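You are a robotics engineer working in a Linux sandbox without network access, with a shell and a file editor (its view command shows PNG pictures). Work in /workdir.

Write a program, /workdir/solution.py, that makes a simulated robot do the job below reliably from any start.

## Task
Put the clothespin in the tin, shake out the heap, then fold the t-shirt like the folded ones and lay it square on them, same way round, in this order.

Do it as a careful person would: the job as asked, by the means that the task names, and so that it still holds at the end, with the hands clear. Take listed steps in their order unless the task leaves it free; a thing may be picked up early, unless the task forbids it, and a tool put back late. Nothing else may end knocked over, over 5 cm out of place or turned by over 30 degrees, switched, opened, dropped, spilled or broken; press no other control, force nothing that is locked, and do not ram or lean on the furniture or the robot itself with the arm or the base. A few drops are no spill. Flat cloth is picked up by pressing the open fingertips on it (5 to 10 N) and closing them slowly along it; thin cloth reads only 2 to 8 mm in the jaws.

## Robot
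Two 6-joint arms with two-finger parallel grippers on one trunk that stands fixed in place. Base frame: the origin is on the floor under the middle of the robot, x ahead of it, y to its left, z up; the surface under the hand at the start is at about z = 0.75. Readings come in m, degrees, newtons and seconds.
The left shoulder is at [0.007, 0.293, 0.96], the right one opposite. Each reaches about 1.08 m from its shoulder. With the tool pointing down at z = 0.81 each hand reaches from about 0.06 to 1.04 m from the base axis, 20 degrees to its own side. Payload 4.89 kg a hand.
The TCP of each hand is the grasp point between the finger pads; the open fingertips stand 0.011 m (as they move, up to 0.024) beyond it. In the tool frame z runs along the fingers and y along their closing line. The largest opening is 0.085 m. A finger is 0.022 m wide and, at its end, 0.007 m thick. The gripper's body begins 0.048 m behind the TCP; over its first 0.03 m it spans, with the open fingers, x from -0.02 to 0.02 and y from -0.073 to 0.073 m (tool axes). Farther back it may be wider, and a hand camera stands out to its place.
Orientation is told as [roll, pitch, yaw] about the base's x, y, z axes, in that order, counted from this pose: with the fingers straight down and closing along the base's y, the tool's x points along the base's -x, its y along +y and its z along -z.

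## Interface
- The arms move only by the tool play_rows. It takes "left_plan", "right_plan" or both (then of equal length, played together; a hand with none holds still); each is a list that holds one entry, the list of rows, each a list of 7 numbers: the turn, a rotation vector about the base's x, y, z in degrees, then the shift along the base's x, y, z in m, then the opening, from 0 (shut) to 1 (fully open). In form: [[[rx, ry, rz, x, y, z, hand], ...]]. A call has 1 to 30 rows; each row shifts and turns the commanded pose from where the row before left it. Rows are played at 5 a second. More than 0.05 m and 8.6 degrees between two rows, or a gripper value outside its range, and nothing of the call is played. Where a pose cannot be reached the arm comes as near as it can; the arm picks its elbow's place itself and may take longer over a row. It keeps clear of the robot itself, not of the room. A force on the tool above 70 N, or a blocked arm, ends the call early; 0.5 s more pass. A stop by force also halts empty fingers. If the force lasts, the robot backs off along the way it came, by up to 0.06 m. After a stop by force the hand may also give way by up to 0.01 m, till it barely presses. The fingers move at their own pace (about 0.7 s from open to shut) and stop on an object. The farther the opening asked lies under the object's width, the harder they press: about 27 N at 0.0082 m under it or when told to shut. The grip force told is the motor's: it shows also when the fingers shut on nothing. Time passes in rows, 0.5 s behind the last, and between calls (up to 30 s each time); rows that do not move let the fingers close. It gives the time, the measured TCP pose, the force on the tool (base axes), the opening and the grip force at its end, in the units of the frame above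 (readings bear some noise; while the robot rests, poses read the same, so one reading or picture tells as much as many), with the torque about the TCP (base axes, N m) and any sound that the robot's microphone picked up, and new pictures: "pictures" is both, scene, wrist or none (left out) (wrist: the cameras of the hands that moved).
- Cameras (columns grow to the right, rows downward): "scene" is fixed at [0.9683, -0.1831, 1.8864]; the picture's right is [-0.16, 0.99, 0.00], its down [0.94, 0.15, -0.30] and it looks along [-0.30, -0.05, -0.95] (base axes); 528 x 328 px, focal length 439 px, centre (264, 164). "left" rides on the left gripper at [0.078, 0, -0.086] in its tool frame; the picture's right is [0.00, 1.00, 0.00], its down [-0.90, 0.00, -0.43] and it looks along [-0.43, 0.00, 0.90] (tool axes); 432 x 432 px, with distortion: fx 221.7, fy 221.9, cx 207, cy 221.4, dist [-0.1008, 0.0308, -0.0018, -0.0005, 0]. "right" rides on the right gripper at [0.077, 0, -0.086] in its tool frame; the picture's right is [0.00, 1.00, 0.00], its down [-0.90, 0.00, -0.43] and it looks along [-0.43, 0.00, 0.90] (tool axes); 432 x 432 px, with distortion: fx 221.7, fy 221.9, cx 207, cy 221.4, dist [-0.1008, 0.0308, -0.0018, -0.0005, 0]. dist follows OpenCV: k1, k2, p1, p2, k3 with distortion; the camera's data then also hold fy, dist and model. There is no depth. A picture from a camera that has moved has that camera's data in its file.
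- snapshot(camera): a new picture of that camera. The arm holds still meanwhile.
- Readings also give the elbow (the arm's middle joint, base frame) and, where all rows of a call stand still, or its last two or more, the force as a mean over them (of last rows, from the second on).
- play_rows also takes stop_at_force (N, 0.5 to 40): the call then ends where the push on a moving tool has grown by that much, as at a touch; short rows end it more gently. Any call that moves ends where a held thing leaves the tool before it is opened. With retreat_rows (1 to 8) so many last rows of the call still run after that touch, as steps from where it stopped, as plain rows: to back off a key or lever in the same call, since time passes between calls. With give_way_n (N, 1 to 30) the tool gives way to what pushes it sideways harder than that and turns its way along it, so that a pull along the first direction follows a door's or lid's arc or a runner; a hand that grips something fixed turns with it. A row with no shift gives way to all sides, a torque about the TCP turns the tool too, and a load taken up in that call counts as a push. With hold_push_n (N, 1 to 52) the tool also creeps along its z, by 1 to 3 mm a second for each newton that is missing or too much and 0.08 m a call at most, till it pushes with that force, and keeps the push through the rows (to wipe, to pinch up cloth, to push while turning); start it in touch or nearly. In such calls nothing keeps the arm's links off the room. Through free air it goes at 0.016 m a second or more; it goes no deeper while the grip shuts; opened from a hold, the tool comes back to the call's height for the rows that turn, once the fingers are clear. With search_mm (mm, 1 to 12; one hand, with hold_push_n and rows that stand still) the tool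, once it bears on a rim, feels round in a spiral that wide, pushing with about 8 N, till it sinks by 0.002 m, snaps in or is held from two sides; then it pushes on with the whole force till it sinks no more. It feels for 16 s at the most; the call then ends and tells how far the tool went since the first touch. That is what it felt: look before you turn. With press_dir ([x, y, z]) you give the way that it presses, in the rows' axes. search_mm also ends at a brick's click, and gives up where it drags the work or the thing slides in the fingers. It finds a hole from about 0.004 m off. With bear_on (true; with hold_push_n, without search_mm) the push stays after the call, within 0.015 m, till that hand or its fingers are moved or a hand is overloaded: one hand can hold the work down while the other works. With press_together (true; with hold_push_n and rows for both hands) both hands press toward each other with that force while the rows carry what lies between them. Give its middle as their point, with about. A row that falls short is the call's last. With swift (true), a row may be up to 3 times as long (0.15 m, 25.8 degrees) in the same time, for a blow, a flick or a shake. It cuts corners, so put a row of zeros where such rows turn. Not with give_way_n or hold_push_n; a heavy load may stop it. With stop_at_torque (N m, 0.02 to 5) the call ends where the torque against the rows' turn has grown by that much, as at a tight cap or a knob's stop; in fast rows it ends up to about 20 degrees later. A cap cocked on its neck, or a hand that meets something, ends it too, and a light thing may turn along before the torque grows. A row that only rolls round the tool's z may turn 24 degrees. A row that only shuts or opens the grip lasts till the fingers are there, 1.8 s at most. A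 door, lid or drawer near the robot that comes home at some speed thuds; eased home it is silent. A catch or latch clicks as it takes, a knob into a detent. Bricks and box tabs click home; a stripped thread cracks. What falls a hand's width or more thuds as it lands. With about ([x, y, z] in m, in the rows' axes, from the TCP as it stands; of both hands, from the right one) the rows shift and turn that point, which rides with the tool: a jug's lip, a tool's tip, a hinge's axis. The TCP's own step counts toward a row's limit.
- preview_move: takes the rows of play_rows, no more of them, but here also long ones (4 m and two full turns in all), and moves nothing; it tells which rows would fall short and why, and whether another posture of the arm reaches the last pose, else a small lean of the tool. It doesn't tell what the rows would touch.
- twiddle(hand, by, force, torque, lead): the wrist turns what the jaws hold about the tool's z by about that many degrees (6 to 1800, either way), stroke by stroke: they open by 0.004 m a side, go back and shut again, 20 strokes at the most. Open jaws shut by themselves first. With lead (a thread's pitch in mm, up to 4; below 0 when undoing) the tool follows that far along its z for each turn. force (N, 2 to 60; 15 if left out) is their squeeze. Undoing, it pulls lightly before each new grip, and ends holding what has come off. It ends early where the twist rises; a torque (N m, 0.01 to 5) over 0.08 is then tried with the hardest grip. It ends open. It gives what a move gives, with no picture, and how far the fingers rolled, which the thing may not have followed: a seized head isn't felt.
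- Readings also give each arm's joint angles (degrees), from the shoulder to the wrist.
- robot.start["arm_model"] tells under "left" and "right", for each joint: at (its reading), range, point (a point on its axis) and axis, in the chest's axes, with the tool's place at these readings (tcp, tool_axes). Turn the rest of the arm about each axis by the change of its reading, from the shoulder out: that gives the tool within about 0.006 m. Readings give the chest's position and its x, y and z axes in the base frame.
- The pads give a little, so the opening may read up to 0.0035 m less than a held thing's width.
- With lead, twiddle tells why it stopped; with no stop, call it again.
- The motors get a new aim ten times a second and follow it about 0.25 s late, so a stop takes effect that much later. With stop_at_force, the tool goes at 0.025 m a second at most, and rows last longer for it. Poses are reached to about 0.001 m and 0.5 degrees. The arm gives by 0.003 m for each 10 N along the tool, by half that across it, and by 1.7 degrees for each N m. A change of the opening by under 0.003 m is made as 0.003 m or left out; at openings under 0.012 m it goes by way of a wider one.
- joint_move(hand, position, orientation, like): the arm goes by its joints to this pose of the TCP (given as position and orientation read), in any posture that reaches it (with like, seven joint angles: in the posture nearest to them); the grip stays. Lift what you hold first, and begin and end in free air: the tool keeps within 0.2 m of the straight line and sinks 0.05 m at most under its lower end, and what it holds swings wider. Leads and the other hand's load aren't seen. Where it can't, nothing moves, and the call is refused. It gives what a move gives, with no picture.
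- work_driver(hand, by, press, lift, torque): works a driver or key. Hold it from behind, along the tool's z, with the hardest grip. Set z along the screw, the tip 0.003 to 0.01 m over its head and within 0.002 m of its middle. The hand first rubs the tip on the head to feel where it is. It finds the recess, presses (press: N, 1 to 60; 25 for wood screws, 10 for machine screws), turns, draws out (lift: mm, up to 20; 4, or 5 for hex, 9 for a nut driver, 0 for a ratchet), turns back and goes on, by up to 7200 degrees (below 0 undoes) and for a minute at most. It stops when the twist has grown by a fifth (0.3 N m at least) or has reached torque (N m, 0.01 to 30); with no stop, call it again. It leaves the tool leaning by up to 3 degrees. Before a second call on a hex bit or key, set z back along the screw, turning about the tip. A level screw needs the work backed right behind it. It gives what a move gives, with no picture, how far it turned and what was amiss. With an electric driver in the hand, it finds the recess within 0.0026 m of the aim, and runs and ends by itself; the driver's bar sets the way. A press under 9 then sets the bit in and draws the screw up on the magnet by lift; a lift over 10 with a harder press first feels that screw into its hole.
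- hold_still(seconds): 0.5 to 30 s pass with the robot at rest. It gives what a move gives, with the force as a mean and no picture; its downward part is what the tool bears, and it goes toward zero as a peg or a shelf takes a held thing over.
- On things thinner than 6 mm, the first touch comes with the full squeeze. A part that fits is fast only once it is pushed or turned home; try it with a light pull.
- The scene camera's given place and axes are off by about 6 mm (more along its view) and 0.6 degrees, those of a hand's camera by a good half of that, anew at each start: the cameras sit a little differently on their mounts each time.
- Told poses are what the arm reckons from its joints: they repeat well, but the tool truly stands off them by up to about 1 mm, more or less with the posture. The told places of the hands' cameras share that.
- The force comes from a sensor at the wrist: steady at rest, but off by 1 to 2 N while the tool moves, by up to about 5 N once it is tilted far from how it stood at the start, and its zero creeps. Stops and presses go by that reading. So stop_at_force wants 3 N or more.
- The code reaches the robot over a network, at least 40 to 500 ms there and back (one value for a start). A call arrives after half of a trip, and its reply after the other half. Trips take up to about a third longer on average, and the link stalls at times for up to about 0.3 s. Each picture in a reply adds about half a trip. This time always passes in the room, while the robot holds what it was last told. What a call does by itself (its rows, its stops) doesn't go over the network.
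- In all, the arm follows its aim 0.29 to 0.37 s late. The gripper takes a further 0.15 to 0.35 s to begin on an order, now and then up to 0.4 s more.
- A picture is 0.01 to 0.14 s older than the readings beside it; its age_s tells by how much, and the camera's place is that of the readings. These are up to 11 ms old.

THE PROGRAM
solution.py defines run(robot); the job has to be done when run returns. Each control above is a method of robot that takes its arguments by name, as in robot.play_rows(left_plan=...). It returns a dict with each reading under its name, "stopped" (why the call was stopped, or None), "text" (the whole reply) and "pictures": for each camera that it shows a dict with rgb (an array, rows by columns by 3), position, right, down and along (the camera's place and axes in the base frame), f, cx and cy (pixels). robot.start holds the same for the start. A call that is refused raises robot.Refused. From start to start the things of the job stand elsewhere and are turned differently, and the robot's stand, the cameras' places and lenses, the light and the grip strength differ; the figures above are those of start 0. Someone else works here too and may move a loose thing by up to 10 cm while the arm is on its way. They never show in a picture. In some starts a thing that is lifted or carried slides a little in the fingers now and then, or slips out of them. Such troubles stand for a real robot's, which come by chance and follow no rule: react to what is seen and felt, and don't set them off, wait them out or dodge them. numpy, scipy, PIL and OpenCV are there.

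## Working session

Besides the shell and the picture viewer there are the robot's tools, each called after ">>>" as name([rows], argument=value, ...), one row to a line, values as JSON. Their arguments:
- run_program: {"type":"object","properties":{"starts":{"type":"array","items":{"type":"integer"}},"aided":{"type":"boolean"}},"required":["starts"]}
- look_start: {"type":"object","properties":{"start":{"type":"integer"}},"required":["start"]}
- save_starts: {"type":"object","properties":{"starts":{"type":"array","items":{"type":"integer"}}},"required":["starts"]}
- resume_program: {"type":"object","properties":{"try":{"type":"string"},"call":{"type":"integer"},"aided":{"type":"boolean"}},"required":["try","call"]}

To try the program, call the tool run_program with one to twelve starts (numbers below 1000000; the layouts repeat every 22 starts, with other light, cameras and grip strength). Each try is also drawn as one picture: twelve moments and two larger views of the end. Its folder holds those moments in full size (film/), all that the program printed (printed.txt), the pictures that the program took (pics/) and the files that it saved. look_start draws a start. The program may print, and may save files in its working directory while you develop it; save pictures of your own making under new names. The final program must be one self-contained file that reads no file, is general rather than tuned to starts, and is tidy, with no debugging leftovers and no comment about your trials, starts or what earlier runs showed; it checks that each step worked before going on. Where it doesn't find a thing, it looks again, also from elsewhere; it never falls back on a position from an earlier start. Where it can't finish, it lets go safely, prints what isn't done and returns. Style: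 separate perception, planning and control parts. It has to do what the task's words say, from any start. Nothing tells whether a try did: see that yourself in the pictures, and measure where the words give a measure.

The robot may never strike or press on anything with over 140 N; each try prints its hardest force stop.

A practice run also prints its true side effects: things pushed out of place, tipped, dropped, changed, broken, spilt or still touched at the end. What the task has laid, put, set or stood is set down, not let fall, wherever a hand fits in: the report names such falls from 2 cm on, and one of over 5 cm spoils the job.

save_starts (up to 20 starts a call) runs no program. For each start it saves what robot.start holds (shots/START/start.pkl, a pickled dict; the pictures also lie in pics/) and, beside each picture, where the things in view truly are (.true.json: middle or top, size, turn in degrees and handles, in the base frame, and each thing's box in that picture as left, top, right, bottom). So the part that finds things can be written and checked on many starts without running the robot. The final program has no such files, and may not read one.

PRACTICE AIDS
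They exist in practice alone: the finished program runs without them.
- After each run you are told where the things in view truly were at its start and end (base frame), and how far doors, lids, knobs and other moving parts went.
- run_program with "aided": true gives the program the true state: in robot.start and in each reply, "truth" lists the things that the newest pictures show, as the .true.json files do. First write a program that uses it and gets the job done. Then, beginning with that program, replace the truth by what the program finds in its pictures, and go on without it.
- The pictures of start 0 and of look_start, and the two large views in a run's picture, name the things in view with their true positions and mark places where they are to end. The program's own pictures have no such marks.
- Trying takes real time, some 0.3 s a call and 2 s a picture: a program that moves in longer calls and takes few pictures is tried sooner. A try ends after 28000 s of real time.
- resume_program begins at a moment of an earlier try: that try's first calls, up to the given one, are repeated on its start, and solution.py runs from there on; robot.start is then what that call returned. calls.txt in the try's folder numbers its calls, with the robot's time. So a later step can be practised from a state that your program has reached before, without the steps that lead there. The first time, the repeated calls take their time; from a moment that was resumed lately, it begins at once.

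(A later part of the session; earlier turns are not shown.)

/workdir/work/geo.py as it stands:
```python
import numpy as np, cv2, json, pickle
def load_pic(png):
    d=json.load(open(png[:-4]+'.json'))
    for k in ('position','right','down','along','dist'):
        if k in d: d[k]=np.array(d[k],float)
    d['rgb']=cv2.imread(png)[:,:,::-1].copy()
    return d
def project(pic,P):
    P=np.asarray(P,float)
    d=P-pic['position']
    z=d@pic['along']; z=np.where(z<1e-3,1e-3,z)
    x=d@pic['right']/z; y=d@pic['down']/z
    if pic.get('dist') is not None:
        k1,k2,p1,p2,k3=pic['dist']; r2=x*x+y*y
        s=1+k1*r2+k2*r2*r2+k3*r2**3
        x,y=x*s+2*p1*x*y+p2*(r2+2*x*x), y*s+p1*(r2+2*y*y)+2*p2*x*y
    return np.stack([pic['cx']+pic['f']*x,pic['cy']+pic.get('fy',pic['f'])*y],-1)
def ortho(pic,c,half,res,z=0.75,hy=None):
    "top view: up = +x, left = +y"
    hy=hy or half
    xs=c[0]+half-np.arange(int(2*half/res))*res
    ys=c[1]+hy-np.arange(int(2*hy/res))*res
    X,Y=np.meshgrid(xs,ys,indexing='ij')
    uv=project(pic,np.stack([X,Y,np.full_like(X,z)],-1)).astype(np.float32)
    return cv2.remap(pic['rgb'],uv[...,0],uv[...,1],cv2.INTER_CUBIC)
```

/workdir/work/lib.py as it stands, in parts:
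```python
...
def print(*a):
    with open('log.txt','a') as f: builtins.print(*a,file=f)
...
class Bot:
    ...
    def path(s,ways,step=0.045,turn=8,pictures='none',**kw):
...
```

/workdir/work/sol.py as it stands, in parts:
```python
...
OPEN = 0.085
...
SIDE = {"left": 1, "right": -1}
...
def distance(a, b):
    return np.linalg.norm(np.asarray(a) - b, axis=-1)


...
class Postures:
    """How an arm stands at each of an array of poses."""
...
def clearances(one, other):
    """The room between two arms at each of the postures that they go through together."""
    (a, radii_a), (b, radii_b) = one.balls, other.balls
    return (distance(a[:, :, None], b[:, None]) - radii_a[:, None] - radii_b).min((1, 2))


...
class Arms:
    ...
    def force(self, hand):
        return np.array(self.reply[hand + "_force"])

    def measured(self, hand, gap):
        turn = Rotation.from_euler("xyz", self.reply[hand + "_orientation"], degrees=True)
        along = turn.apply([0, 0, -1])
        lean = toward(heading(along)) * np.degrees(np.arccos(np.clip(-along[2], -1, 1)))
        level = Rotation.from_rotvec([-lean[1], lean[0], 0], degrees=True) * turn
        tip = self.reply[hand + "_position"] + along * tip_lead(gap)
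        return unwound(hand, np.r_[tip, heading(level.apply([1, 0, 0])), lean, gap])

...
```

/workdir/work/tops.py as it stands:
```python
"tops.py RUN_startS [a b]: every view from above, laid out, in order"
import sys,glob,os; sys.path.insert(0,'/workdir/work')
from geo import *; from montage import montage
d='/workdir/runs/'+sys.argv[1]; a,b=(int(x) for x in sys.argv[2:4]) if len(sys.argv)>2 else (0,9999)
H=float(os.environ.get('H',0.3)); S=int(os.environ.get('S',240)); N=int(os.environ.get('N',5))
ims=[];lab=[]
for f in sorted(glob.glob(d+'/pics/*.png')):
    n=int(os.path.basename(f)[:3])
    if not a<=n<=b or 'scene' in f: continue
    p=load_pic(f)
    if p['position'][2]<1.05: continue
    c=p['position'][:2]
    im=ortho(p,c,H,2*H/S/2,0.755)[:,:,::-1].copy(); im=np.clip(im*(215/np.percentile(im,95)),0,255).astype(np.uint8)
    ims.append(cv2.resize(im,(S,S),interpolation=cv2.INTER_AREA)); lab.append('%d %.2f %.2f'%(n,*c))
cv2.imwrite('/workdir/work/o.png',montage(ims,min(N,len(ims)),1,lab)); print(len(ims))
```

```bash
cd /workdir; awk '/\* body/{f=1} f' runs/068_start350/log.txt | grep -v "      T\|every row\|snapshot\|travel<look" | cut -c1-230 | head -70; S=240 N=5 H=0.26 python3 work/tops.py 068_start350 105 999
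```

```text
  * body Box(centre=array([0.611, 0.361]), angle=np.float64(15.149479665395297), length=np.float64(0.295005200580851), width=np.float64(0.32534713452329334)) 1.0482595010981257 False
#75 143.0 w4 n7 travel<pinch<open_out L [0.444, 0.464, 0.851] [0, 0, 106] F[-0.1, 0.4, 0.3] o0.0452 R [0.526, 0.195, 0.852] [0, 0, 106] F[-0.4, -0.3, 0.3] o0.0460 
#78 145.1 w7 n4 pinch<open_out L [0.444, 0.464, 0.773] [-1, 0, 106] F[-0.3, 0.4, 5.4] o0.0455 R [0.526, 0.195, 0.774] [0, 0, 106] F[-0.2, -1.1, 4.8] o0.0460 
#79 146.5 w14 n3 draw<pinch<open_out L [0.466, 0.47, 0.776] [0, 0, 106] F[-2.6, -0.4, 7.2] o0.0027 R [0.546, 0.201, 0.776] [0, 0, 106] F[-1.9, -0.9, 5.3] o0.0025 
#80 150.5 w36 n16 draw<hang_and_lay<open_out L [0.649, 0.504, 1.234] [0, 0, 105] F[-0.3, 0.3, -0.6] o0.0027 R [0.706, 0.242, 1.229] [-32, -17, 110] F[0.7, -2.4, -1.2] o0.0025 
#81 152.7 w25 n3 pull_taut<hang_and_lay<open_out L [0.643, 0.528, 1.233] [0, 0, 105] F[0.4, -1.8, -0.5] o0.0027 R [0.714, 0.217, 1.228] [-32, -17, 110] F[0.2, -0.9, -0.9] o0.0025 STOP stopped in row 1 (right hand): the force on th
      > stopped in row 1 (right hand): the force on the tool changed by as much as was asked; the commanded pose now lies on the row's line, as far along as the tool got
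#82 153.7 w5 n1 draw<pull_taut<hang_and_lay L [0.645, 0.52, 1.233] [0, 0, 105] F[-0.5, 0.0, -0.1] o0.0027 R [0.711, 0.227, 1.228] [-32, -17, 110] F[0.8, -2.6, -0.3] o0.0025 
#83 156.2 w20 n8 shake<hang_and_lay<open_out L [0.645, 0.519, 1.234] [0, 0, 105] F[-0.2, -0.1, -0.5] o0.0027 R [0.711, 0.227, 1.229] [-32, -17, 110] F[0.6, -2.3, -1.0] o0.0025 
#84 161.0 w42 n20 draw<hang_and_lay<open_out L [0.383, 0.448, 0.788] [-4, -2, 105] F[0.0, 0.2, 0.0] o0.0027 R [0.451, 0.164, 0.786] [-25, 0, 105] F[0.9, -1.3, 0.2] o0.0025 
#85 163.0 w16 n6 draw<hang_and_lay<open_out L [0.368, 0.444, 0.887] [-10, -2, 105] F[-0.4, -0.1, -0.2] o0.0328 R [0.421, 0.157, 0.884] [-25, 0, 105] F[0.5, -1.3, -0.8] o0.0333 
  * area 0.143811 hem Axes(origin=array([0.394, 0.301]), angle=16)
  * body Box(centre=array([0.596, 0.357]), angle=np.float64(14.873762083368725), length=np.float64(0.427127742051556), width=np.float64(0.3252407865958165)) 1.0352120618724543 False
  * bulge 0.0991369693267525
#97 173.2 w4 n5 travel<pinch<move_cloth L [0.677, 0.579, 0.85] [0, 0, 15] F[-0.4, 0.4, -0.2] o0.0435 R [0.521, -0.3, 1.061] [0, 0, 0] F[-0.1, 0.1, 0.1] o0.0853 
#99 175.0 w9 n4 pinch<move_cloth<fold_side L [0.677, 0.578, 0.775] [0, 0, 15] F[-1.5, 0.0, 6.2] o0.0440 
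#100 176.4 w14 n3 draw<pinch<move_cloth L [0.682, 0.558, 0.777] [0, 0, 15] F[-1.3, 2.0, 6.2] o0.0035 
#101 180.1 w40 n10 lay<move_cloth<fold_side L [0.705, 0.4, 0.787] [30, 0, 14] F[-0.9, 0.7, -0.5] o0.0035 
#102 182.9 w12 n6 draw<lay<move_cloth L [0.71, 0.369, 0.886] [30, 0, 15] F[-1.1, 0.3, -1.1] o0.0307 
  * bulge 0.03233902644770631
#108 187.5 w3 n5 travel<pinch<move_cloth L [0.406, 0.436, 0.852] [0, 0, 15] F[0.1, 0.4, 0.2] o0.0445 R [0.52, -0.301, 1.06] [0, 0, 0] F[0.1, -0.3, 0.0] o0.0853 
#110 189.3 w6 n4 pinch<move_cloth<fold_side L [0.407, 0.436, 0.774] [0, 0, 15] F[-2.2, -0.2, 8.1] o0.0447 
#111 190.6 w13 n3 draw<pinch<move_cloth L [0.413, 0.414, 0.776] [0, 0, 15] F[-0.6, 1.8, 3.6] o0.0040 
#112 192.6 w26 n6 lay<move_cloth<fold_side L [0.426, 0.363, 0.786] [30, 0, 15] F[-1.2, 0.7, -0.7] o0.0040 
#113 194.6 w13 n6 draw<lay<move_cloth L [0.432, 0.335, 0.887] [30, 0, 15] F[-1.0, 0.7, -1.2] o0.0307 
  * bulge 0.0027348849190106383
  * bulge 0.10801506122293944
#122 204.3 w7 n17 travel<pinch<move_cloth L [0.454, 0.162, 0.852] [0, 0, 15] F[-0.1, 0.1, 0.0] o0.0445 R [0.761, 0.2, 0.852] [0, 10, -165] F[-0.4, -1.0, 0.0] o0.0440 
#125 206.3 w7 n4 pinch<move_cloth<fold_side L [0.454, 0.162, 0.774] [0, 0, 15] F[-1.5, 0.1, 6.2] o0.0445 R [0.762, 0.199, 0.776] [0, 10, -165] F[-0.7, -1.5, 5.3] o0.0445 
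#126 207.7 w14 n3 draw<pinch<move_cloth L [0.449, 0.183, 0.776] [0, 0, 15] F[0.3, -1.6, 5.5] o0.0032 R [0.756, 0.219, 0.779] [0, 10, -165] F[0.1, -2.6, 4.3] o0.0027 
#127 210.7 w35 n11 lay<move_cloth<fold_side L [0.427, 0.266, 0.787] [-30, 0, 15] F[-0.1, -0.2, 0.5] o0.0032 R [0.708, 0.369, 0.786] [-9, 30, -167] F[0.4, -2.6, 0.2] o0.0027 
#128 212.7 w22 n6 draw<lay<move_cloth L [0.418, 0.295, 0.886] [-31, 0, 15] F[0.0, 0.0, 0.0] o0.0312 R [0.704, 0.38, 0.884] [-14, 34, -170] F[0.2, -2.6, -1.0] o0.0307 
  * bulge -0.010786362337848118
  * strip Box(centre=array([0.595, 0.364]), angle=np.float64(15.6855028914455), length=np.float64(0.4284932597301183), width=np.float64(0.17552424608099793)) 0.984949581555298
#137 222.7 w3 n9 travel<pinch<move_cloth L [0.787, 0.471, 0.854] [0, 0, -74] F[-0.6, 0.0, -0.1] o0.0435 R [0.8, 0.326, 0.855] [0, 48, -119] F[0.6, -3.2, 0.4] o0.0440 
#140 224.7 w7 n4 pinch<move_cloth<fold_across L [0.788, 0.471, 0.776] [0, 0, -74] F[-0.4, 0.0, 5.9] o0.0440 R [0.802, 0.325, 0.776] [0, 48, -119] F[0.8, -3.4, 3.9] o0.0445 
#141 226.7 w17 n3 draw<pinch<move_cloth L [0.766, 0.465, 0.778] [0, 0, -74] F[-0.3, 0.7, 6.5] o0.0020 R [0.782, 0.335, 0.778] [0, 48, -120] F[1.8, -4.6, 4.3] o0.0025 
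#142 231.5 w45 n20 lay<move_cloth<fold_across L [0.324, 0.338, 0.794] [0, 10, -74] F[-3.4, 5.4, -1.7] o0.0020 R [0.355, 0.226, 0.792] [23, -20, -34] F[3.9, -6.8, 1.5] o0.0020 
#143 233.5 w18 n6 draw<lay<move_cloth L [0.313, 0.332, 0.898] [2, 9, -75] F[-9.6, 4.0, 9.5] o0.0307 R [0.325, 0.218, 0.886] [21, -21, -33] F[9.0, -5.3, -10.1] o0.0295 
  * packet Box(centre=array([0.435, 0.312]), angle=np.float64(-159.77514151105922), length=np.float64(0.23979605125629466), width=np.float64(0.18853286084937193)) 0.9585388417183518 0.003833182747592451 0.5182644785206025
  * pile Box(centre=array([0.439, 0.008]), angle=np.float64(7.352356997343037), length=np.float64(0.23159970855012285), width=np.float64(0.19336814741582165))
#151 243.6 w4 n5 travel<approach<slide L [0.435, 0.312, 0.843] [0, 0, -70] F[-0.4, 0.3, 0.3] o0.0805 R [0.519, -0.3, 1.061] [0, 0, 0] F[-0.3, -0.9, 0.1] o0.0853 
#152 245.2 w11 n4 draw<slide<line_up L [0.436, 0.313, 0.768] [0, 0, -70] F[-0.9, 0.3, 9.6] o0.0820 
#153 251.0 w75 n25 draw<slide<line_up L [0.466, 0.301, 0.768] [0, 0, 104] F[-0.7, 0.5, 9.3] o0.0813 
#154 252.3 w11 n2 draw<slide<line_up L [0.466, 0.301, 0.844] [0, 0, 104] F[-0.5, 0.1, -0.5] o0.0793 STOP stopped in row 2 (left hand): the held thing left the tool; the commanded pose is now the measured one
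      > stopped in row 2 (left hand): the held thing left the tool; the commanded pose is now the measured one
#155 253.2 w2 n1 draw<slide<line_up L [0.466, 0.301, 0.844] [0, 0, 104] F[-0.7, 0.1, -0.7] o0.0793 
  * packet Box(centre=array([0.458, 0.299]), angle=np.float64(9.932207792630894), length=np.float64(0.24195162434568096), width=np.float64(0.1840047749867414)) 0.9501293459453602 0.003517638510363976 0.6233831756829968
  * pile Box(centre=array([0.439, 0.007]), angle=np.float64(7.2743856399470985), length=np.float64(0.23064079938020499), width=np.float64(0.19336856333604774))
#164 261.2 w3 n9 travel<pinch<transfer L [0.338, 0.342, 0.857] [0, 10, -80] F[-0.6, 0.3, -0.5] o0.0508 R [0.36, 0.21, 0.856] [0, -10, 100] F[0.3, -1.0, 0.3] o0.0512 
#167 263.2 w9 n4 pinch<transfer<stack L [0.34, 0.343, 0.78] [1, 10, -80] F[1.4, 0.8, 10.1] o0.0525 R [0.362, 0.21, 0.779] [-1, -10, 100] F[0.6, -2.1, 8.1] o0.0515 
#168 265.3 w26 n3 draw<pinch<transfer L [0.363, 0.346, 0.784] [0, 10, -80] F[-3.2, -0.2, 9.5] o0.0025 R [0.387, 0.214, 0.783] [0, -10, 100] F[-2.3, -1.2, 6.2] o0.0080 
#169 267.1 w25 n2 draw<pinch<transfer L [0.338, 0.342, 0.795] [0, 10, -80] F[-0.6, 0.2, -0.9] o0.0508 
#170 268.5 w19 n3 pinch<transfer<stack L [0.344, 0.343, 0.779] [1, 10, -80] F[0.4, 1.8, 7.6] o0.0520 
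#171 269.9 w15 n3 draw<pinch<transfer L [0.367, 0.346, 0.783] [0, 10, -80] F[-4.0, 0.3, 11.2] o0.0020 
#172 276.7 w45 n30 lay<transfer<stack L [0.436, 0.069, 0.945] [8, 10, -82] F[-0.3, 0.5, -0.1] o0.0020 R [0.454, -0.063, 0.944] [-8, -10, 98] F[0.2, -1.5, 0.2] o0.0075 
#173 278.6 w17 n6 lay<transfer<stack L [0.329, 0.057, 0.834] [25, 9, -81] F[-0.4, -0.2, -0.1] o0.0020 R [0.347, -0.076, 0.833] [-25, -10, 99] F[0.5, -1.9, 0.4] o0.0075 
#174 280.6 w8 n6 draw<lay<transfer L [0.299, 0.053, 0.932] [25, 10, -80] F[-1.2, 0.3, -0.8] o0.0380 R [0.316, -0.08, 0.932] [-25, -10, 99] F[0.4, -2.1, -1.0] o0.0385 
  * packet Box(centre=array([0.439, 0.013]), angle=np.float64(8.87352831702181), length=np.float64(0.24169916446051515), width=np.float64(0.1976971478791335)) 0.9240479338876735 0.006158265611488282 0.9494008264040815
  * misfit 0.010880309380897386
#179 286.6 w3 n4 travel<withdraw L [0.52, 0.399, 1.06] [0, 0, 0] F[-0.4, 0.3, -0.3] o0.0853 R [0.519, -0.401, 1.06] [0, 0, 0] F[-0.3, -0.8, -0.3] o0.0853 
END Sat Dec 26 06:18:51 2026 wall 1360
13
```

View /workdir/work/o.png

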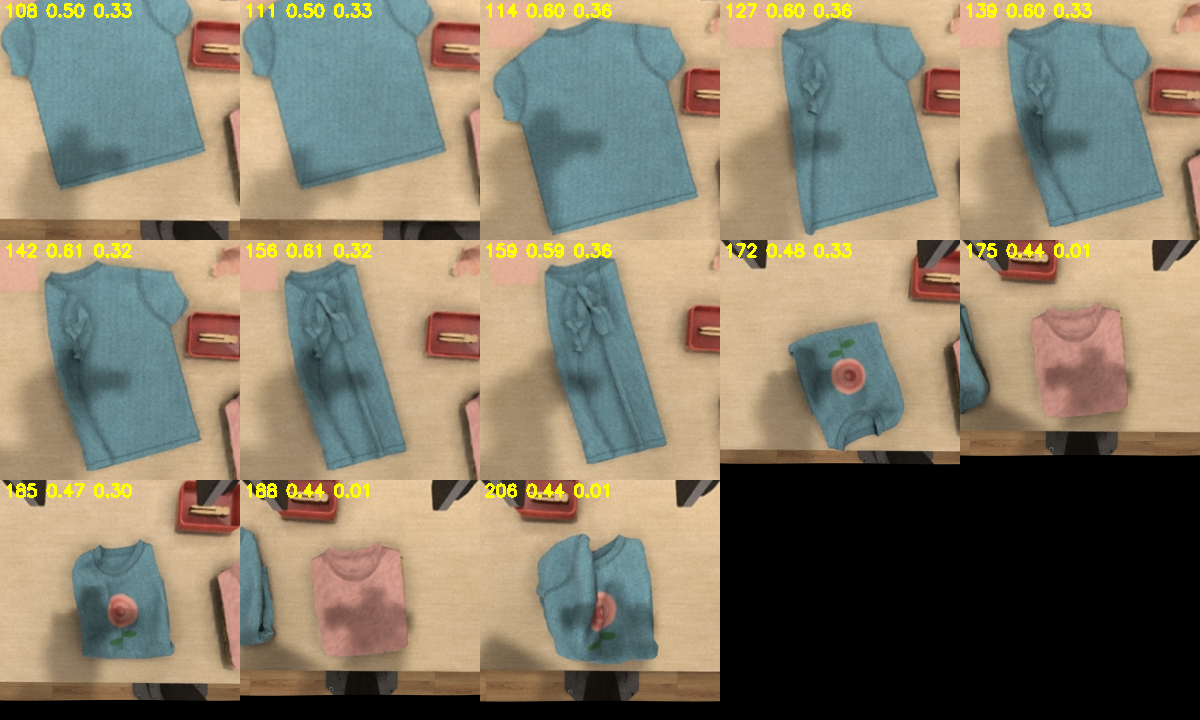

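```bash
cd /workdir; grep -v "      T\|every row\|snapshot\|travel<look" runs/068_start341/log.txt | awk '/\* body/{f=1} f' | cut -c1-250 | awk '{k=$0; gsub(/#[0-9]+ preview w[0-9.]+/,"",k); if (c[k]++<2) print}' | head -60
```

```text
  * body Box(centre=array([ 0.769, -0.095]), angle=np.float64(353.6622499868717), length=np.float64(0.3016461062922864), width=np.float64(0.3238562541508458)) 1.0556047001411828 False
#61 112.8 w3 n9 travel<pinch<open_out L [0.648, 0.064, 0.852] [0, 0, 84] F[-0.2, -0.2, 0.5] o0.0456 R [0.628, -0.237, 0.85] [0, 0, 129] F[0.1, -0.1, -0.3] o0.0464 
#64 115.8 w5 n4 pinch<open_out L [0.648, 0.065, 0.773] [0, 0, 84] F[-0.9, 0.2, 4.7] o0.0460 R [0.628, -0.237, 0.774] [0, 0, 129] F[-0.2, -0.5, 4.6] o0.0467 
#65 118.2 w15 n3 draw<pinch<open_out L [0.67, 0.062, 0.776] [0, 0, 84] F[0.7, -0.6, 4.5] o0.0027 R [0.645, -0.223, 0.776] [0, 0, 129] F[-0.8, -1.3, 5.8] o0.0024 
#66 122.7 w42 n17 draw<hang_and_lay<open_out L [0.892, 0.036, 1.23] [-29, 19, 96] F[-0.3, 0.5, 0.6] o0.0027 R [0.938, -0.233, 1.231] [-30, -1, 100] F[0.2, -1.0, -0.9] o0.0024 
#67 125.1 w13 n3 pull_taut<hang_and_lay<open_out L [0.887, 0.061, 1.23] [-29, 19, 96] F[0.2, -1.0, 0.7] o0.0027 R [0.942, -0.257, 1.231] [-30, -1, 100] F[0.5, 1.2, -0.3] o0.0024 STOP stopped in row 1 (right hand): the force on the tool changed by as 
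      > stopped in row 1 (right hand): the force on the tool changed by as much as was asked; the commanded pose now lies on the row's line, as far along as the tool got
#68 126.4 w6 n1 draw<pull_taut<hang_and_lay L [0.889, 0.051, 1.229] [-29, 18, 95] F[0.1, 0.9, 1.0] o0.0027 R [0.941, -0.248, 1.23] [-30, -1, 100] F[0.9, -0.8, -0.3] o0.0024 
#69 129.3 w15 n8 shake<hang_and_lay<open_out L [0.889, 0.052, 1.23] [-29, 18, 95] F[-0.4, 0.6, 1.1] o0.0027 R [0.941, -0.248, 1.231] [-30, -1, 100] F[0.9, -0.6, -0.3] o0.0024 
#70 135.1 w44 n24 draw<hang_and_lay<open_out L [0.625, -0.003, 0.786] [-25, 0, 100] F[1.0, 0.6, 0.6] o0.0027 R [0.676, -0.294, 0.785] [-25, 0, 100] F[0.8, -1.2, 0.7] o0.0024 
#71 137.3 w12 n6 draw<hang_and_lay<open_out L [0.595, -0.008, 0.884] [-25, 0, 100] F[0.1, 0.7, 0.8] o0.0328 R [0.648, -0.3, 0.885] [-25, 0, 100] F[0.9, -0.6, -0.4] o0.0335 
  * area 0.139302 hem Axes(origin=array([ 0.642, -0.147]), angle=8)
  * body Box(centre=array([ 0.845, -0.124]), angle=np.float64(7.397092350085506), length=np.float64(0.4186655187288527), width=np.float64(0.3245273638296351)) 1.025271383544126 False
  * bulge 0.10079648096707222
#81 preview w2.6 left hand would fall short: row 2 (row 2: the arm would meet the other arm; short by 0.014 m and 0.0 degrees; another posture of the arm reaches the last pose) | right hand would fall short: row 2, 3 (row 2: the arm would meet the ot
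#83 152.2 w3 n1 go_home<travel<pinch L [0.52, 0.427, 1.06] [0, 0, 0] F[0.0, 0.0, 0.0] o0.0853 R [0.818, -0.158, 1.192] [5, -5, 0] F[0.2, -0.1, 0.4] o0.0853 
#84 joint_move {'hand': 'left', 'position': [0.52, 0.4, 1.05], 'orientation': [0, 0, 0], 'like': [4.3, -5.4, 0.0, 98.4, 93.1, 90.0, 4.2]} go_home<travel<pinch<move_cloth
#85 joint_move {'hand': 'right', 'position': [0.52, -0.4, 1.05], 'orientation': [0, 0, 0], 'like': [12.0, 3.2, 0.0, 97.6, 100.9, 90.0, 12.1]} go_home<travel<pinch<move_cloth
#86 160.6 w5 n1 go_home<travel<pinch L [0.52, 0.4, 1.05] [0, 0, 0] F[-0.2, 0.0, 0.0] o0.0853 R [0.52, -0.4, 1.05] [0, 0, 0] F[0.4, -0.4, 0.5] o0.0853 
#87 joint_move {'hand': 'left', 'position': [0.52, 0.4, 1.05], 'orientation': [0, 0, 0], 'like': [4.3, -5.4, 0.0, 98.4, 93.1, 90.0, 4.2]} go_home<travel<pinch<move_cloth
#88 joint_move {'hand': 'right', 'position': [0.52, -0.4, 1.05], 'orientation': [0, 0, 0], 'like': [12.0, 3.2, 0.0, 97.6, 100.9, 90.0, 12.1]} go_home<travel<pinch<move_cloth
#89 167.4 w5 n1 go_home<travel<pinch L [0.52, 0.4, 1.05] [0, 0, 0] F[-0.5, 0.0, 0.1] o0.0853 R [0.52, -0.4, 1.05] [0, 0, 0] F[0.4, -0.3, 0.8] o0.0853 
#90 joint_move {'hand': 'left', 'position': [0.52, 0.4, 1.05], 'orientation': [0, 0, 0], 'like': [4.3, -5.4, 0.0, 98.4, 93.1, 90.0, 4.2]} go_home<travel<pinch<move_cloth
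#91 joint_move {'hand': 'right', 'position': [0.52, -0.4, 1.05], 'orientation': [0, 0, 0], 'like': [12.0, 3.2, 0.0, 97.6, 100.9, 90.0, 12.1]} go_home<travel<pinch<move_cloth
  * trouble: the hands cannot get there
#92 172.1 w3 n3 let_go<fold L [0.52, 0.4, 1.062] [0, 0, 0] F[-0.3, 0.0, 0.2] o0.0400 R [0.52, -0.4, 1.062] [0, 0, 0] F[0.2, -0.1, 0.7] o0.0404 
  * bulge 0.10060303737070236
#97 preview w1.0 left hand would fall short: row 10, 11, 12 (row 10: the arm would meet the other arm; short by 0.004 m and 0.0 degrees; another posture of the arm reaches the last pose)
#98 preview w0.8 left hand would fall short: row 16, 17 (row 16: the arm would meet the other arm; short by 0.034 m and 0.0 degrees; another posture of the arm reaches the last pose)
#99 preview w0.5 left hand would fall short: row 17, 18 (row 17: the arm would meet the other arm; short by 0.036 m and 0.0 degrees; another posture of the arm reaches the last pose)
#100 preview w1.2 left hand would fall short: row 11, 12, 13 (row 11: the arm would meet the other arm; short by 0.005 m and 0.0 degrees; another posture of the arm reaches the last pose)
#101 preview w0.7 left hand would fall short: row 25, 26 (row 25: the arm would meet the other arm; short by 0.036 m and 0.0 degrees; another posture of the arm reaches the last pose)
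#102 preview w0.6 left hand would fall short: row 10, 11, 12, 13 (row 10: the arm would meet the other arm; short by 0.004 m and 0.0 degrees; another posture of the arm reaches the last pose)
#103 preview w0.7 left hand would fall short: row 16, 17 (row 16: the arm would meet the other arm; short by 0.034 m and 0.0 degrees; another posture of the arm reaches the last pose)
#104 preview w0.6 left hand would fall short: row 17, 18 (row 17: the arm would meet the other arm; short by 0.036 m and 0.0 degrees; another posture of the arm reaches the last pose)
#105 preview w0.6 left hand would fall short: row 11, 12, 13 (row 11: the arm would meet the other arm; short by 0.005 m and 0.0 degrees; another posture of the arm reaches the last pose)
#106 preview w0.9 left hand would fall short: row 25, 26 (row 25: the arm would meet the other arm; short by 0.036 m and 0.0 degrees; another posture of the arm reaches the last pose)
#107 preview w1.0 left hand would fall short: row 16, 17, 18 (row 16: the arm would meet the other arm; short by 0.034 m and 0.0 degrees; another posture of the arm reaches the last pose)
#108 preview w0.6 left hand would fall short: row 17, 18 (row 17: the arm would meet the other arm; short by 0.034 m and 0.0 degrees; another posture of the arm reaches the last pose)
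#109 184.5 w1 n1 go_home<travel<pinch L [0.52, 0.427, 1.06] [0, 0, 0] F[-0.5, 0.1, 0.0] o0.0853 R [0.816, -0.159, 1.192] [5, -5, 0] F[0.0, -0.8, 0.4] o0.0848 
#110 joint_move {'hand': 'left', 'position': [0.52, 0.4, 1.05], 'orientation': [0, 0, 0], 'like': [4.3, -5.4, 0.0, 98.4, 93.1, 90.0, 4.2]} go_home<travel<pinch<move_cloth
#111 joint_move {'hand': 'right', 'position': [0.52, -0.4, 1.05], 'orientation': [0, 0, 0], 'like': [12.0, 3.2, 0.0, 97.6, 100.9, 90.0, 12.1]} go_home<travel<pinch<move_cloth
#112 preview w0.9 left hand would fall short: row 14, 15, 16 (row 14: the arm would meet the other arm; short by 0.006 m and 0.0 degrees; another posture of the arm reaches the last pose)
#113 preview w1.0 left hand would fall short: row 20, 21 (row 20: the arm would meet the other arm; short by 0.037 m and 0.0 degrees; another posture of the arm reaches the last pose)
#114 preview w0.8 left hand would fall short: row 21, 22 (row 21: the arm would meet the other arm; short by 0.039 m and 0.0 degrees; another posture of the arm reaches the last pose)
#115 preview w0.8 left hand would fall short: row 15, 16, 17 (row 15: the arm would meet the other arm; short by 0.006 m and 0.0 degrees; another posture of the arm reaches the last pose)
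#116 preview w1.0 left hand would fall short: row 29, 30 (row 29: the arm would meet the other arm; short by 0.037 m and 0.0 degrees; another posture of the arm reaches the last pose)
#117 preview w0.8 left hand would fall short: row 14, 15, 16, 17 (row 14: the arm would meet the other arm; short by 0.006 m and 0.0 degrees; another posture of the arm reaches the last pose)
#118 preview w0.8 left hand would fall short: row 20, 21 (row 20: the arm would meet the other arm; short by 0.037 m and 0.0 degrees; another posture of the arm reaches the last pose)
#119 preview w0.9 left hand would fall short: row 21, 22 (row 21: the arm would meet the other arm; short by 0.039 m and 0.0 degrees; another posture of the arm reaches the last pose)
#120 preview w0.6 left hand would fall short: row 15, 16, 17 (row 15: the arm would meet the other arm; short by 0.006 m and 0.0 degrees; another posture of the arm reaches the last pose)
#121 preview w0.6 left hand would fall short: row 29, 30 (row 29: the arm would meet the other arm; short by 0.037 m and 0.0 degrees; another posture of the arm reaches the last pose)
#122 preview w1.1 left hand would fall short: row 20, 21, 22 (row 20: the arm would meet the other arm; short by 0.037 m and 0.0 degrees; another posture of the arm reaches the last pose)
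#123 preview w0.6 left hand would fall short: row 21, 22 (row 21: the arm would meet the other arm; short by 0.037 m and 0.0 degrees; another posture of the arm reaches the last pose)
#124 196.5 w2 n1 go_home<travel<pinch L [0.52, 0.4, 1.05] [0, 0, 0] F[-0.3, 0.3, 0.3] o0.0853 R [0.52, -0.4, 1.05] [0, 0, 0] F[0.7, 0.2, 0.8] o0.0848 
#125 joint_move {'hand': 'left', 'position': [0.52, 0.4, 1.05], 'orientation': [0, 0, 0], 'like': [4.3, -5.4, 0.0, 98.4, 93.1, 90.0, 4.2]} go_home<travel<pinch<move_cloth
#126 joint_move {'hand': 'right', 'position': [0.52, -0.4, 1.05], 'orientation': [0, 0, 0], 'like': [12.0, 3.2, 0.0, 97.6, 100.9, 90.0, 12.1]} go_home<travel<pinch<move_cloth
#127 preview w0.7 left hand would fall short: row 14, 15, 16 (row 14: the arm would meet the other arm; short by 0.006 m and 0.0 degrees; another posture of the arm reaches the last pose)
#132 preview w0.8 left hand would fall short: row 14, 15, 16, 17 (row 14: the arm would meet the other arm; short by 0.006 m and 0.0 degrees; another posture of the arm reaches the last pose)
#137 preview w1.7 left hand would fall short: row 20, 21, 22 (row 20: the arm would meet the other arm; short by 0.037 m and 0.0 degrees; another posture of the arm reaches the last pose)
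```

```bash
cd /workdir; cat > work/contact.py <<'E'
import sys,glob,re,numpy as np; sys.path.insert(0,'/workdir/work')
from sol import *
class A(Arms):
    def __init__(s): pass
rows=[]
for f in sorted(sum((glob.glob('/workdir/runs/%s*/log.txt'%a) for a in sys.argv[1:]),[])):
    for l in open(f):
        m=re.findall(r'([LR]) (\[[^]]*\]) (\[[^]]*\]) F(\[[^]]*\]) o([\d.]+)',l)
        if len(m)!=2 or not l.startswith('#'): continue
        a=A(); a.reply={}; P={}
        for (h,p,o,F,g),hand in zip(m,SIDE):
            a.reply.update({hand+'_position':np.array(eval(p)),hand+'_orientation':eval(o),hand+'_force':eval(F)}); P[hand]=a.measured(hand,min(float(g),OPEN))
        fl,fr=a.force('left'),a.force('right'); ps=[Postures(h,P[h][None]) for h in SIDE]; c=clearances(*ps)[0]
        (A1,ra),(B1,rb)=ps[0].balls,ps[1].balls; D=distance(A1[0][:,None],B1[0][None])-ra[:,None]-rb; ij=np.unravel_index(D.argmin(),D.shape)
        opp=min(np.linalg.norm(fl),np.linalg.norm(fr))>4 and np.linalg.norm(fl+fr)<0.5*np.linalg.norm(fl-fr) and 'taut' not in l
        rows.append((c,opp,f.split('/')[-2],l[:200].strip(),ij))
for c,opp,d,l,ij in sorted(rows,key=lambda r:r[0]):
    if opp or c<0.006: print('%.3f'%c,'HIT' if opp else '   ',tuple(map(int,ij)),d[:3],d[9:],re.sub(r' \d+\.\d w\d+ n\d+','',l)[:175])
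E
python3 work/contact.py 05 06 | cut -c1-215 | head -50; grep -h "draw<pinch<transfer.* n3\|n3 draw<pinch<transfer" runs/05[2-4]*/log.txt runs/06*/log.txt | grep -o "o0\.[0-9]*" | sort | uniq -c | awk '{printf "%s:%s ",$2,$1}'
```

```text
-0.001     (26, 25) 068 330 #119 draw<lay<move_cloth L [0.47, -0.268, 0.892] [29, 7, -87] F[-0.3, -1.0, -1.1] o0.0313 R [0.507, -0.385, 0.892] [-26, 15, 132] F[1.3, 1.4, -3.2] o0.0307
-0.001     (26, 23) 067 311 #70 draw<lay<transfer L [0.208, -0.151, 0.933] [-4, -1, -75] F[0.2, 0.6, 0.2] o0.0376 R [0.251, -0.274, 0.927] [39, 1, 125] F[0.1, -1.2, -1.0] o0.0384
0.002     (32, 30) 063 309 #157 lay<move_cloth<fold_across L [0.481, -0.436, 0.795] [-3, 9, 99] F[0.1, -0.5, 1.3] o0.0024 R [0.526, -0.548, 0.793] [-30, 0, 114] F[0.2, 0.3, 1.9] o0.0053
0.002     (26, 25) 068 330 #118 lay<move_cloth<fold_across L [0.499, -0.259, 0.79] [29, 7, -87] F[-0.1, -0.4, 0.4] o0.0032 R [0.537, -0.377, 0.791] [-26, 15, 132] F[1.5, 2.0, -2.2] o0.0017
0.005     (6, 32) 053 267 #60 draw<pinch<open_out L [0.398, 0.417, 0.819] [0, 0, -58] F[0.1, -0.4, 0.5] o0.0524 R [0.252, 0.248, 0.85] [0, 10, -52] F[-0.2, -0.1, -0.6] o0.0521
0.005     (32, 30) 063 308 #118 lay<move_cloth<fold_across L [0.505, -0.214, 0.793] [-27, -14, 73] F[-0.5, 0.4, 0.5] o0.0028 R [0.542, -0.333, 0.793] [-29, 7, 112] F[-1.1, -0.3, 1.7] o0.0037
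0.005     (26, 17) 063 325 #118 travel<pinch<move_cloth L [0.588, -0.273, 0.853] [0, -10, -160] F[0.0, 0.2, -0.4] o0.0437 R [0.883, -0.192, 0.852] [0, 0, 20] F[0.0, -0.8, -0.6] o0.0444
0.005     (32, 30) 063 308 #119 draw<lay<move_cloth L [0.476, -0.218, 0.892] [-27, -14, 73] F[-0.8, 0.3, 0.2] o0.0308 R [0.512, -0.338, 0.892] [-29, 7, 112] F[-1.8, -0.5, 0.9] o0.0308
0.005     (6, 32) 053 267 #57 travel<pinch<open_out L [0.398, 0.416, 0.852] [0, 0, -58] F[-0.3, -0.2, 0.4] o0.0524 R [0.252, 0.248, 0.854] [0, 10, -52] F[0.0, -0.1, -0.6] o0.0521
0.005     (26, 26) 054 273 #123 lay<move_cloth<fold_across L [0.349, 0.247, 0.794] [24, 4, -62] F[1.5, -0.7, -0.8] o0.0020 R [0.417, 0.142, 0.792] [22, -21, -23] F[-1.5, 0.2, 2.6] o0.0024
0.006     (6, 32) 053 267 #67 travel<pinch<open_out L [0.399, 0.415, 0.853] [0, 0, -58] F[0.3, -0.2, 0.4] o0.0521 R [0.252, 0.248, 0.854] [0, 10, -52] F[0.5, -0.1, -1.0] o0.0524
0.006     (6, 32) 053 267 #87 travel<pinch<open_out L [0.399, 0.415, 0.852] [0, 0, -59] F[-0.1, -0.3, -0.1] o0.0521 R [0.252, 0.247, 0.855] [0, 10, -52] F[0.0, -0.1, -0.7] o0.0524
0.006     (9, 23) 053 273 #94 travel<pinch<move_cloth L [0.697, 0.533, 0.854] [0, -10, 16] F[1.0, -0.5, -0.5] o0.0452 R [0.4, 0.415, 0.853] [0, 0, 15] F[-0.6, 0.6, 0.2] o0.0428
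0.006     (32, 30) 053 265 #183 draw<pinch<transfer L [0.541, -0.125, 0.779] [0, 10, 91] F[-0.6, 0.6, 7.2] o0.0512 R [0.545, -0.263, 0.778] [0, 0, 91] F[0.6, 0.4, 8.1] o0.0509
0.009 HIT (23, 26) 068 350 #143 draw<lay<move_cloth L [0.313, 0.332, 0.898] [2, 9, -75] F[-9.6, 4.0, 9.5] o0.0307 R [0.325, 0.218, 0.886] [21, -21, -33] F[9.0, -5.3, -10.1] o0.0295
0.009 HIT (23, 26) 068 350 #142 lay<move_cloth<fold_across L [0.324, 0.338, 0.794] [0, 10, -74] F[-3.4, 5.4, -1.7] o0.0020 R [0.355, 0.226, 0.792] [23, -20, -34] F[3.9, -6.8, 1.5] o0.0020
0.133 HIT (33, 34) 054 307 #179 draw<hang_and_lay<open_out L [0.483, -0.007, 1.204] [0, 0, 15] F[0.9, -5.3, 0.2] o0.0045 R [0.553, -0.261, 1.202] [0, 0, 15] F[-1.0, 5.7, -1.1] o0.0032
0.145 HIT (33, 33) 054 306 #281 draw<hang_and_lay<open_out L [0.504, 0.483, 1.204] [0, 0, 15] F[1.0, -4.5, 0.5] o0.0033 R [0.57, 0.222, 1.203] [-8, 10, -166] F[-1.3, 4.7, -0.6] o0.0036
o0.0019:1 o0.0020:2 o0.0025:1 o0.0036:3 o0.0043:1 o0.0044:1 o0.0045:1 o0.0048:1 o0.0052:1 o0.0053:2 o0.0056:5 o0.0059:1 o0.0060:2 o0.0061:4 o0.0062:1 o0.0063:2 o0.0064:1 o0.0065:5 o0.0066:1 o0.0067:4 o0.0068:4 o0.0069:1 o0.0071:3 o0.0072:2 o0.0073:4 o0.0076:7 o0.0077:3 o0.0080:3 
```

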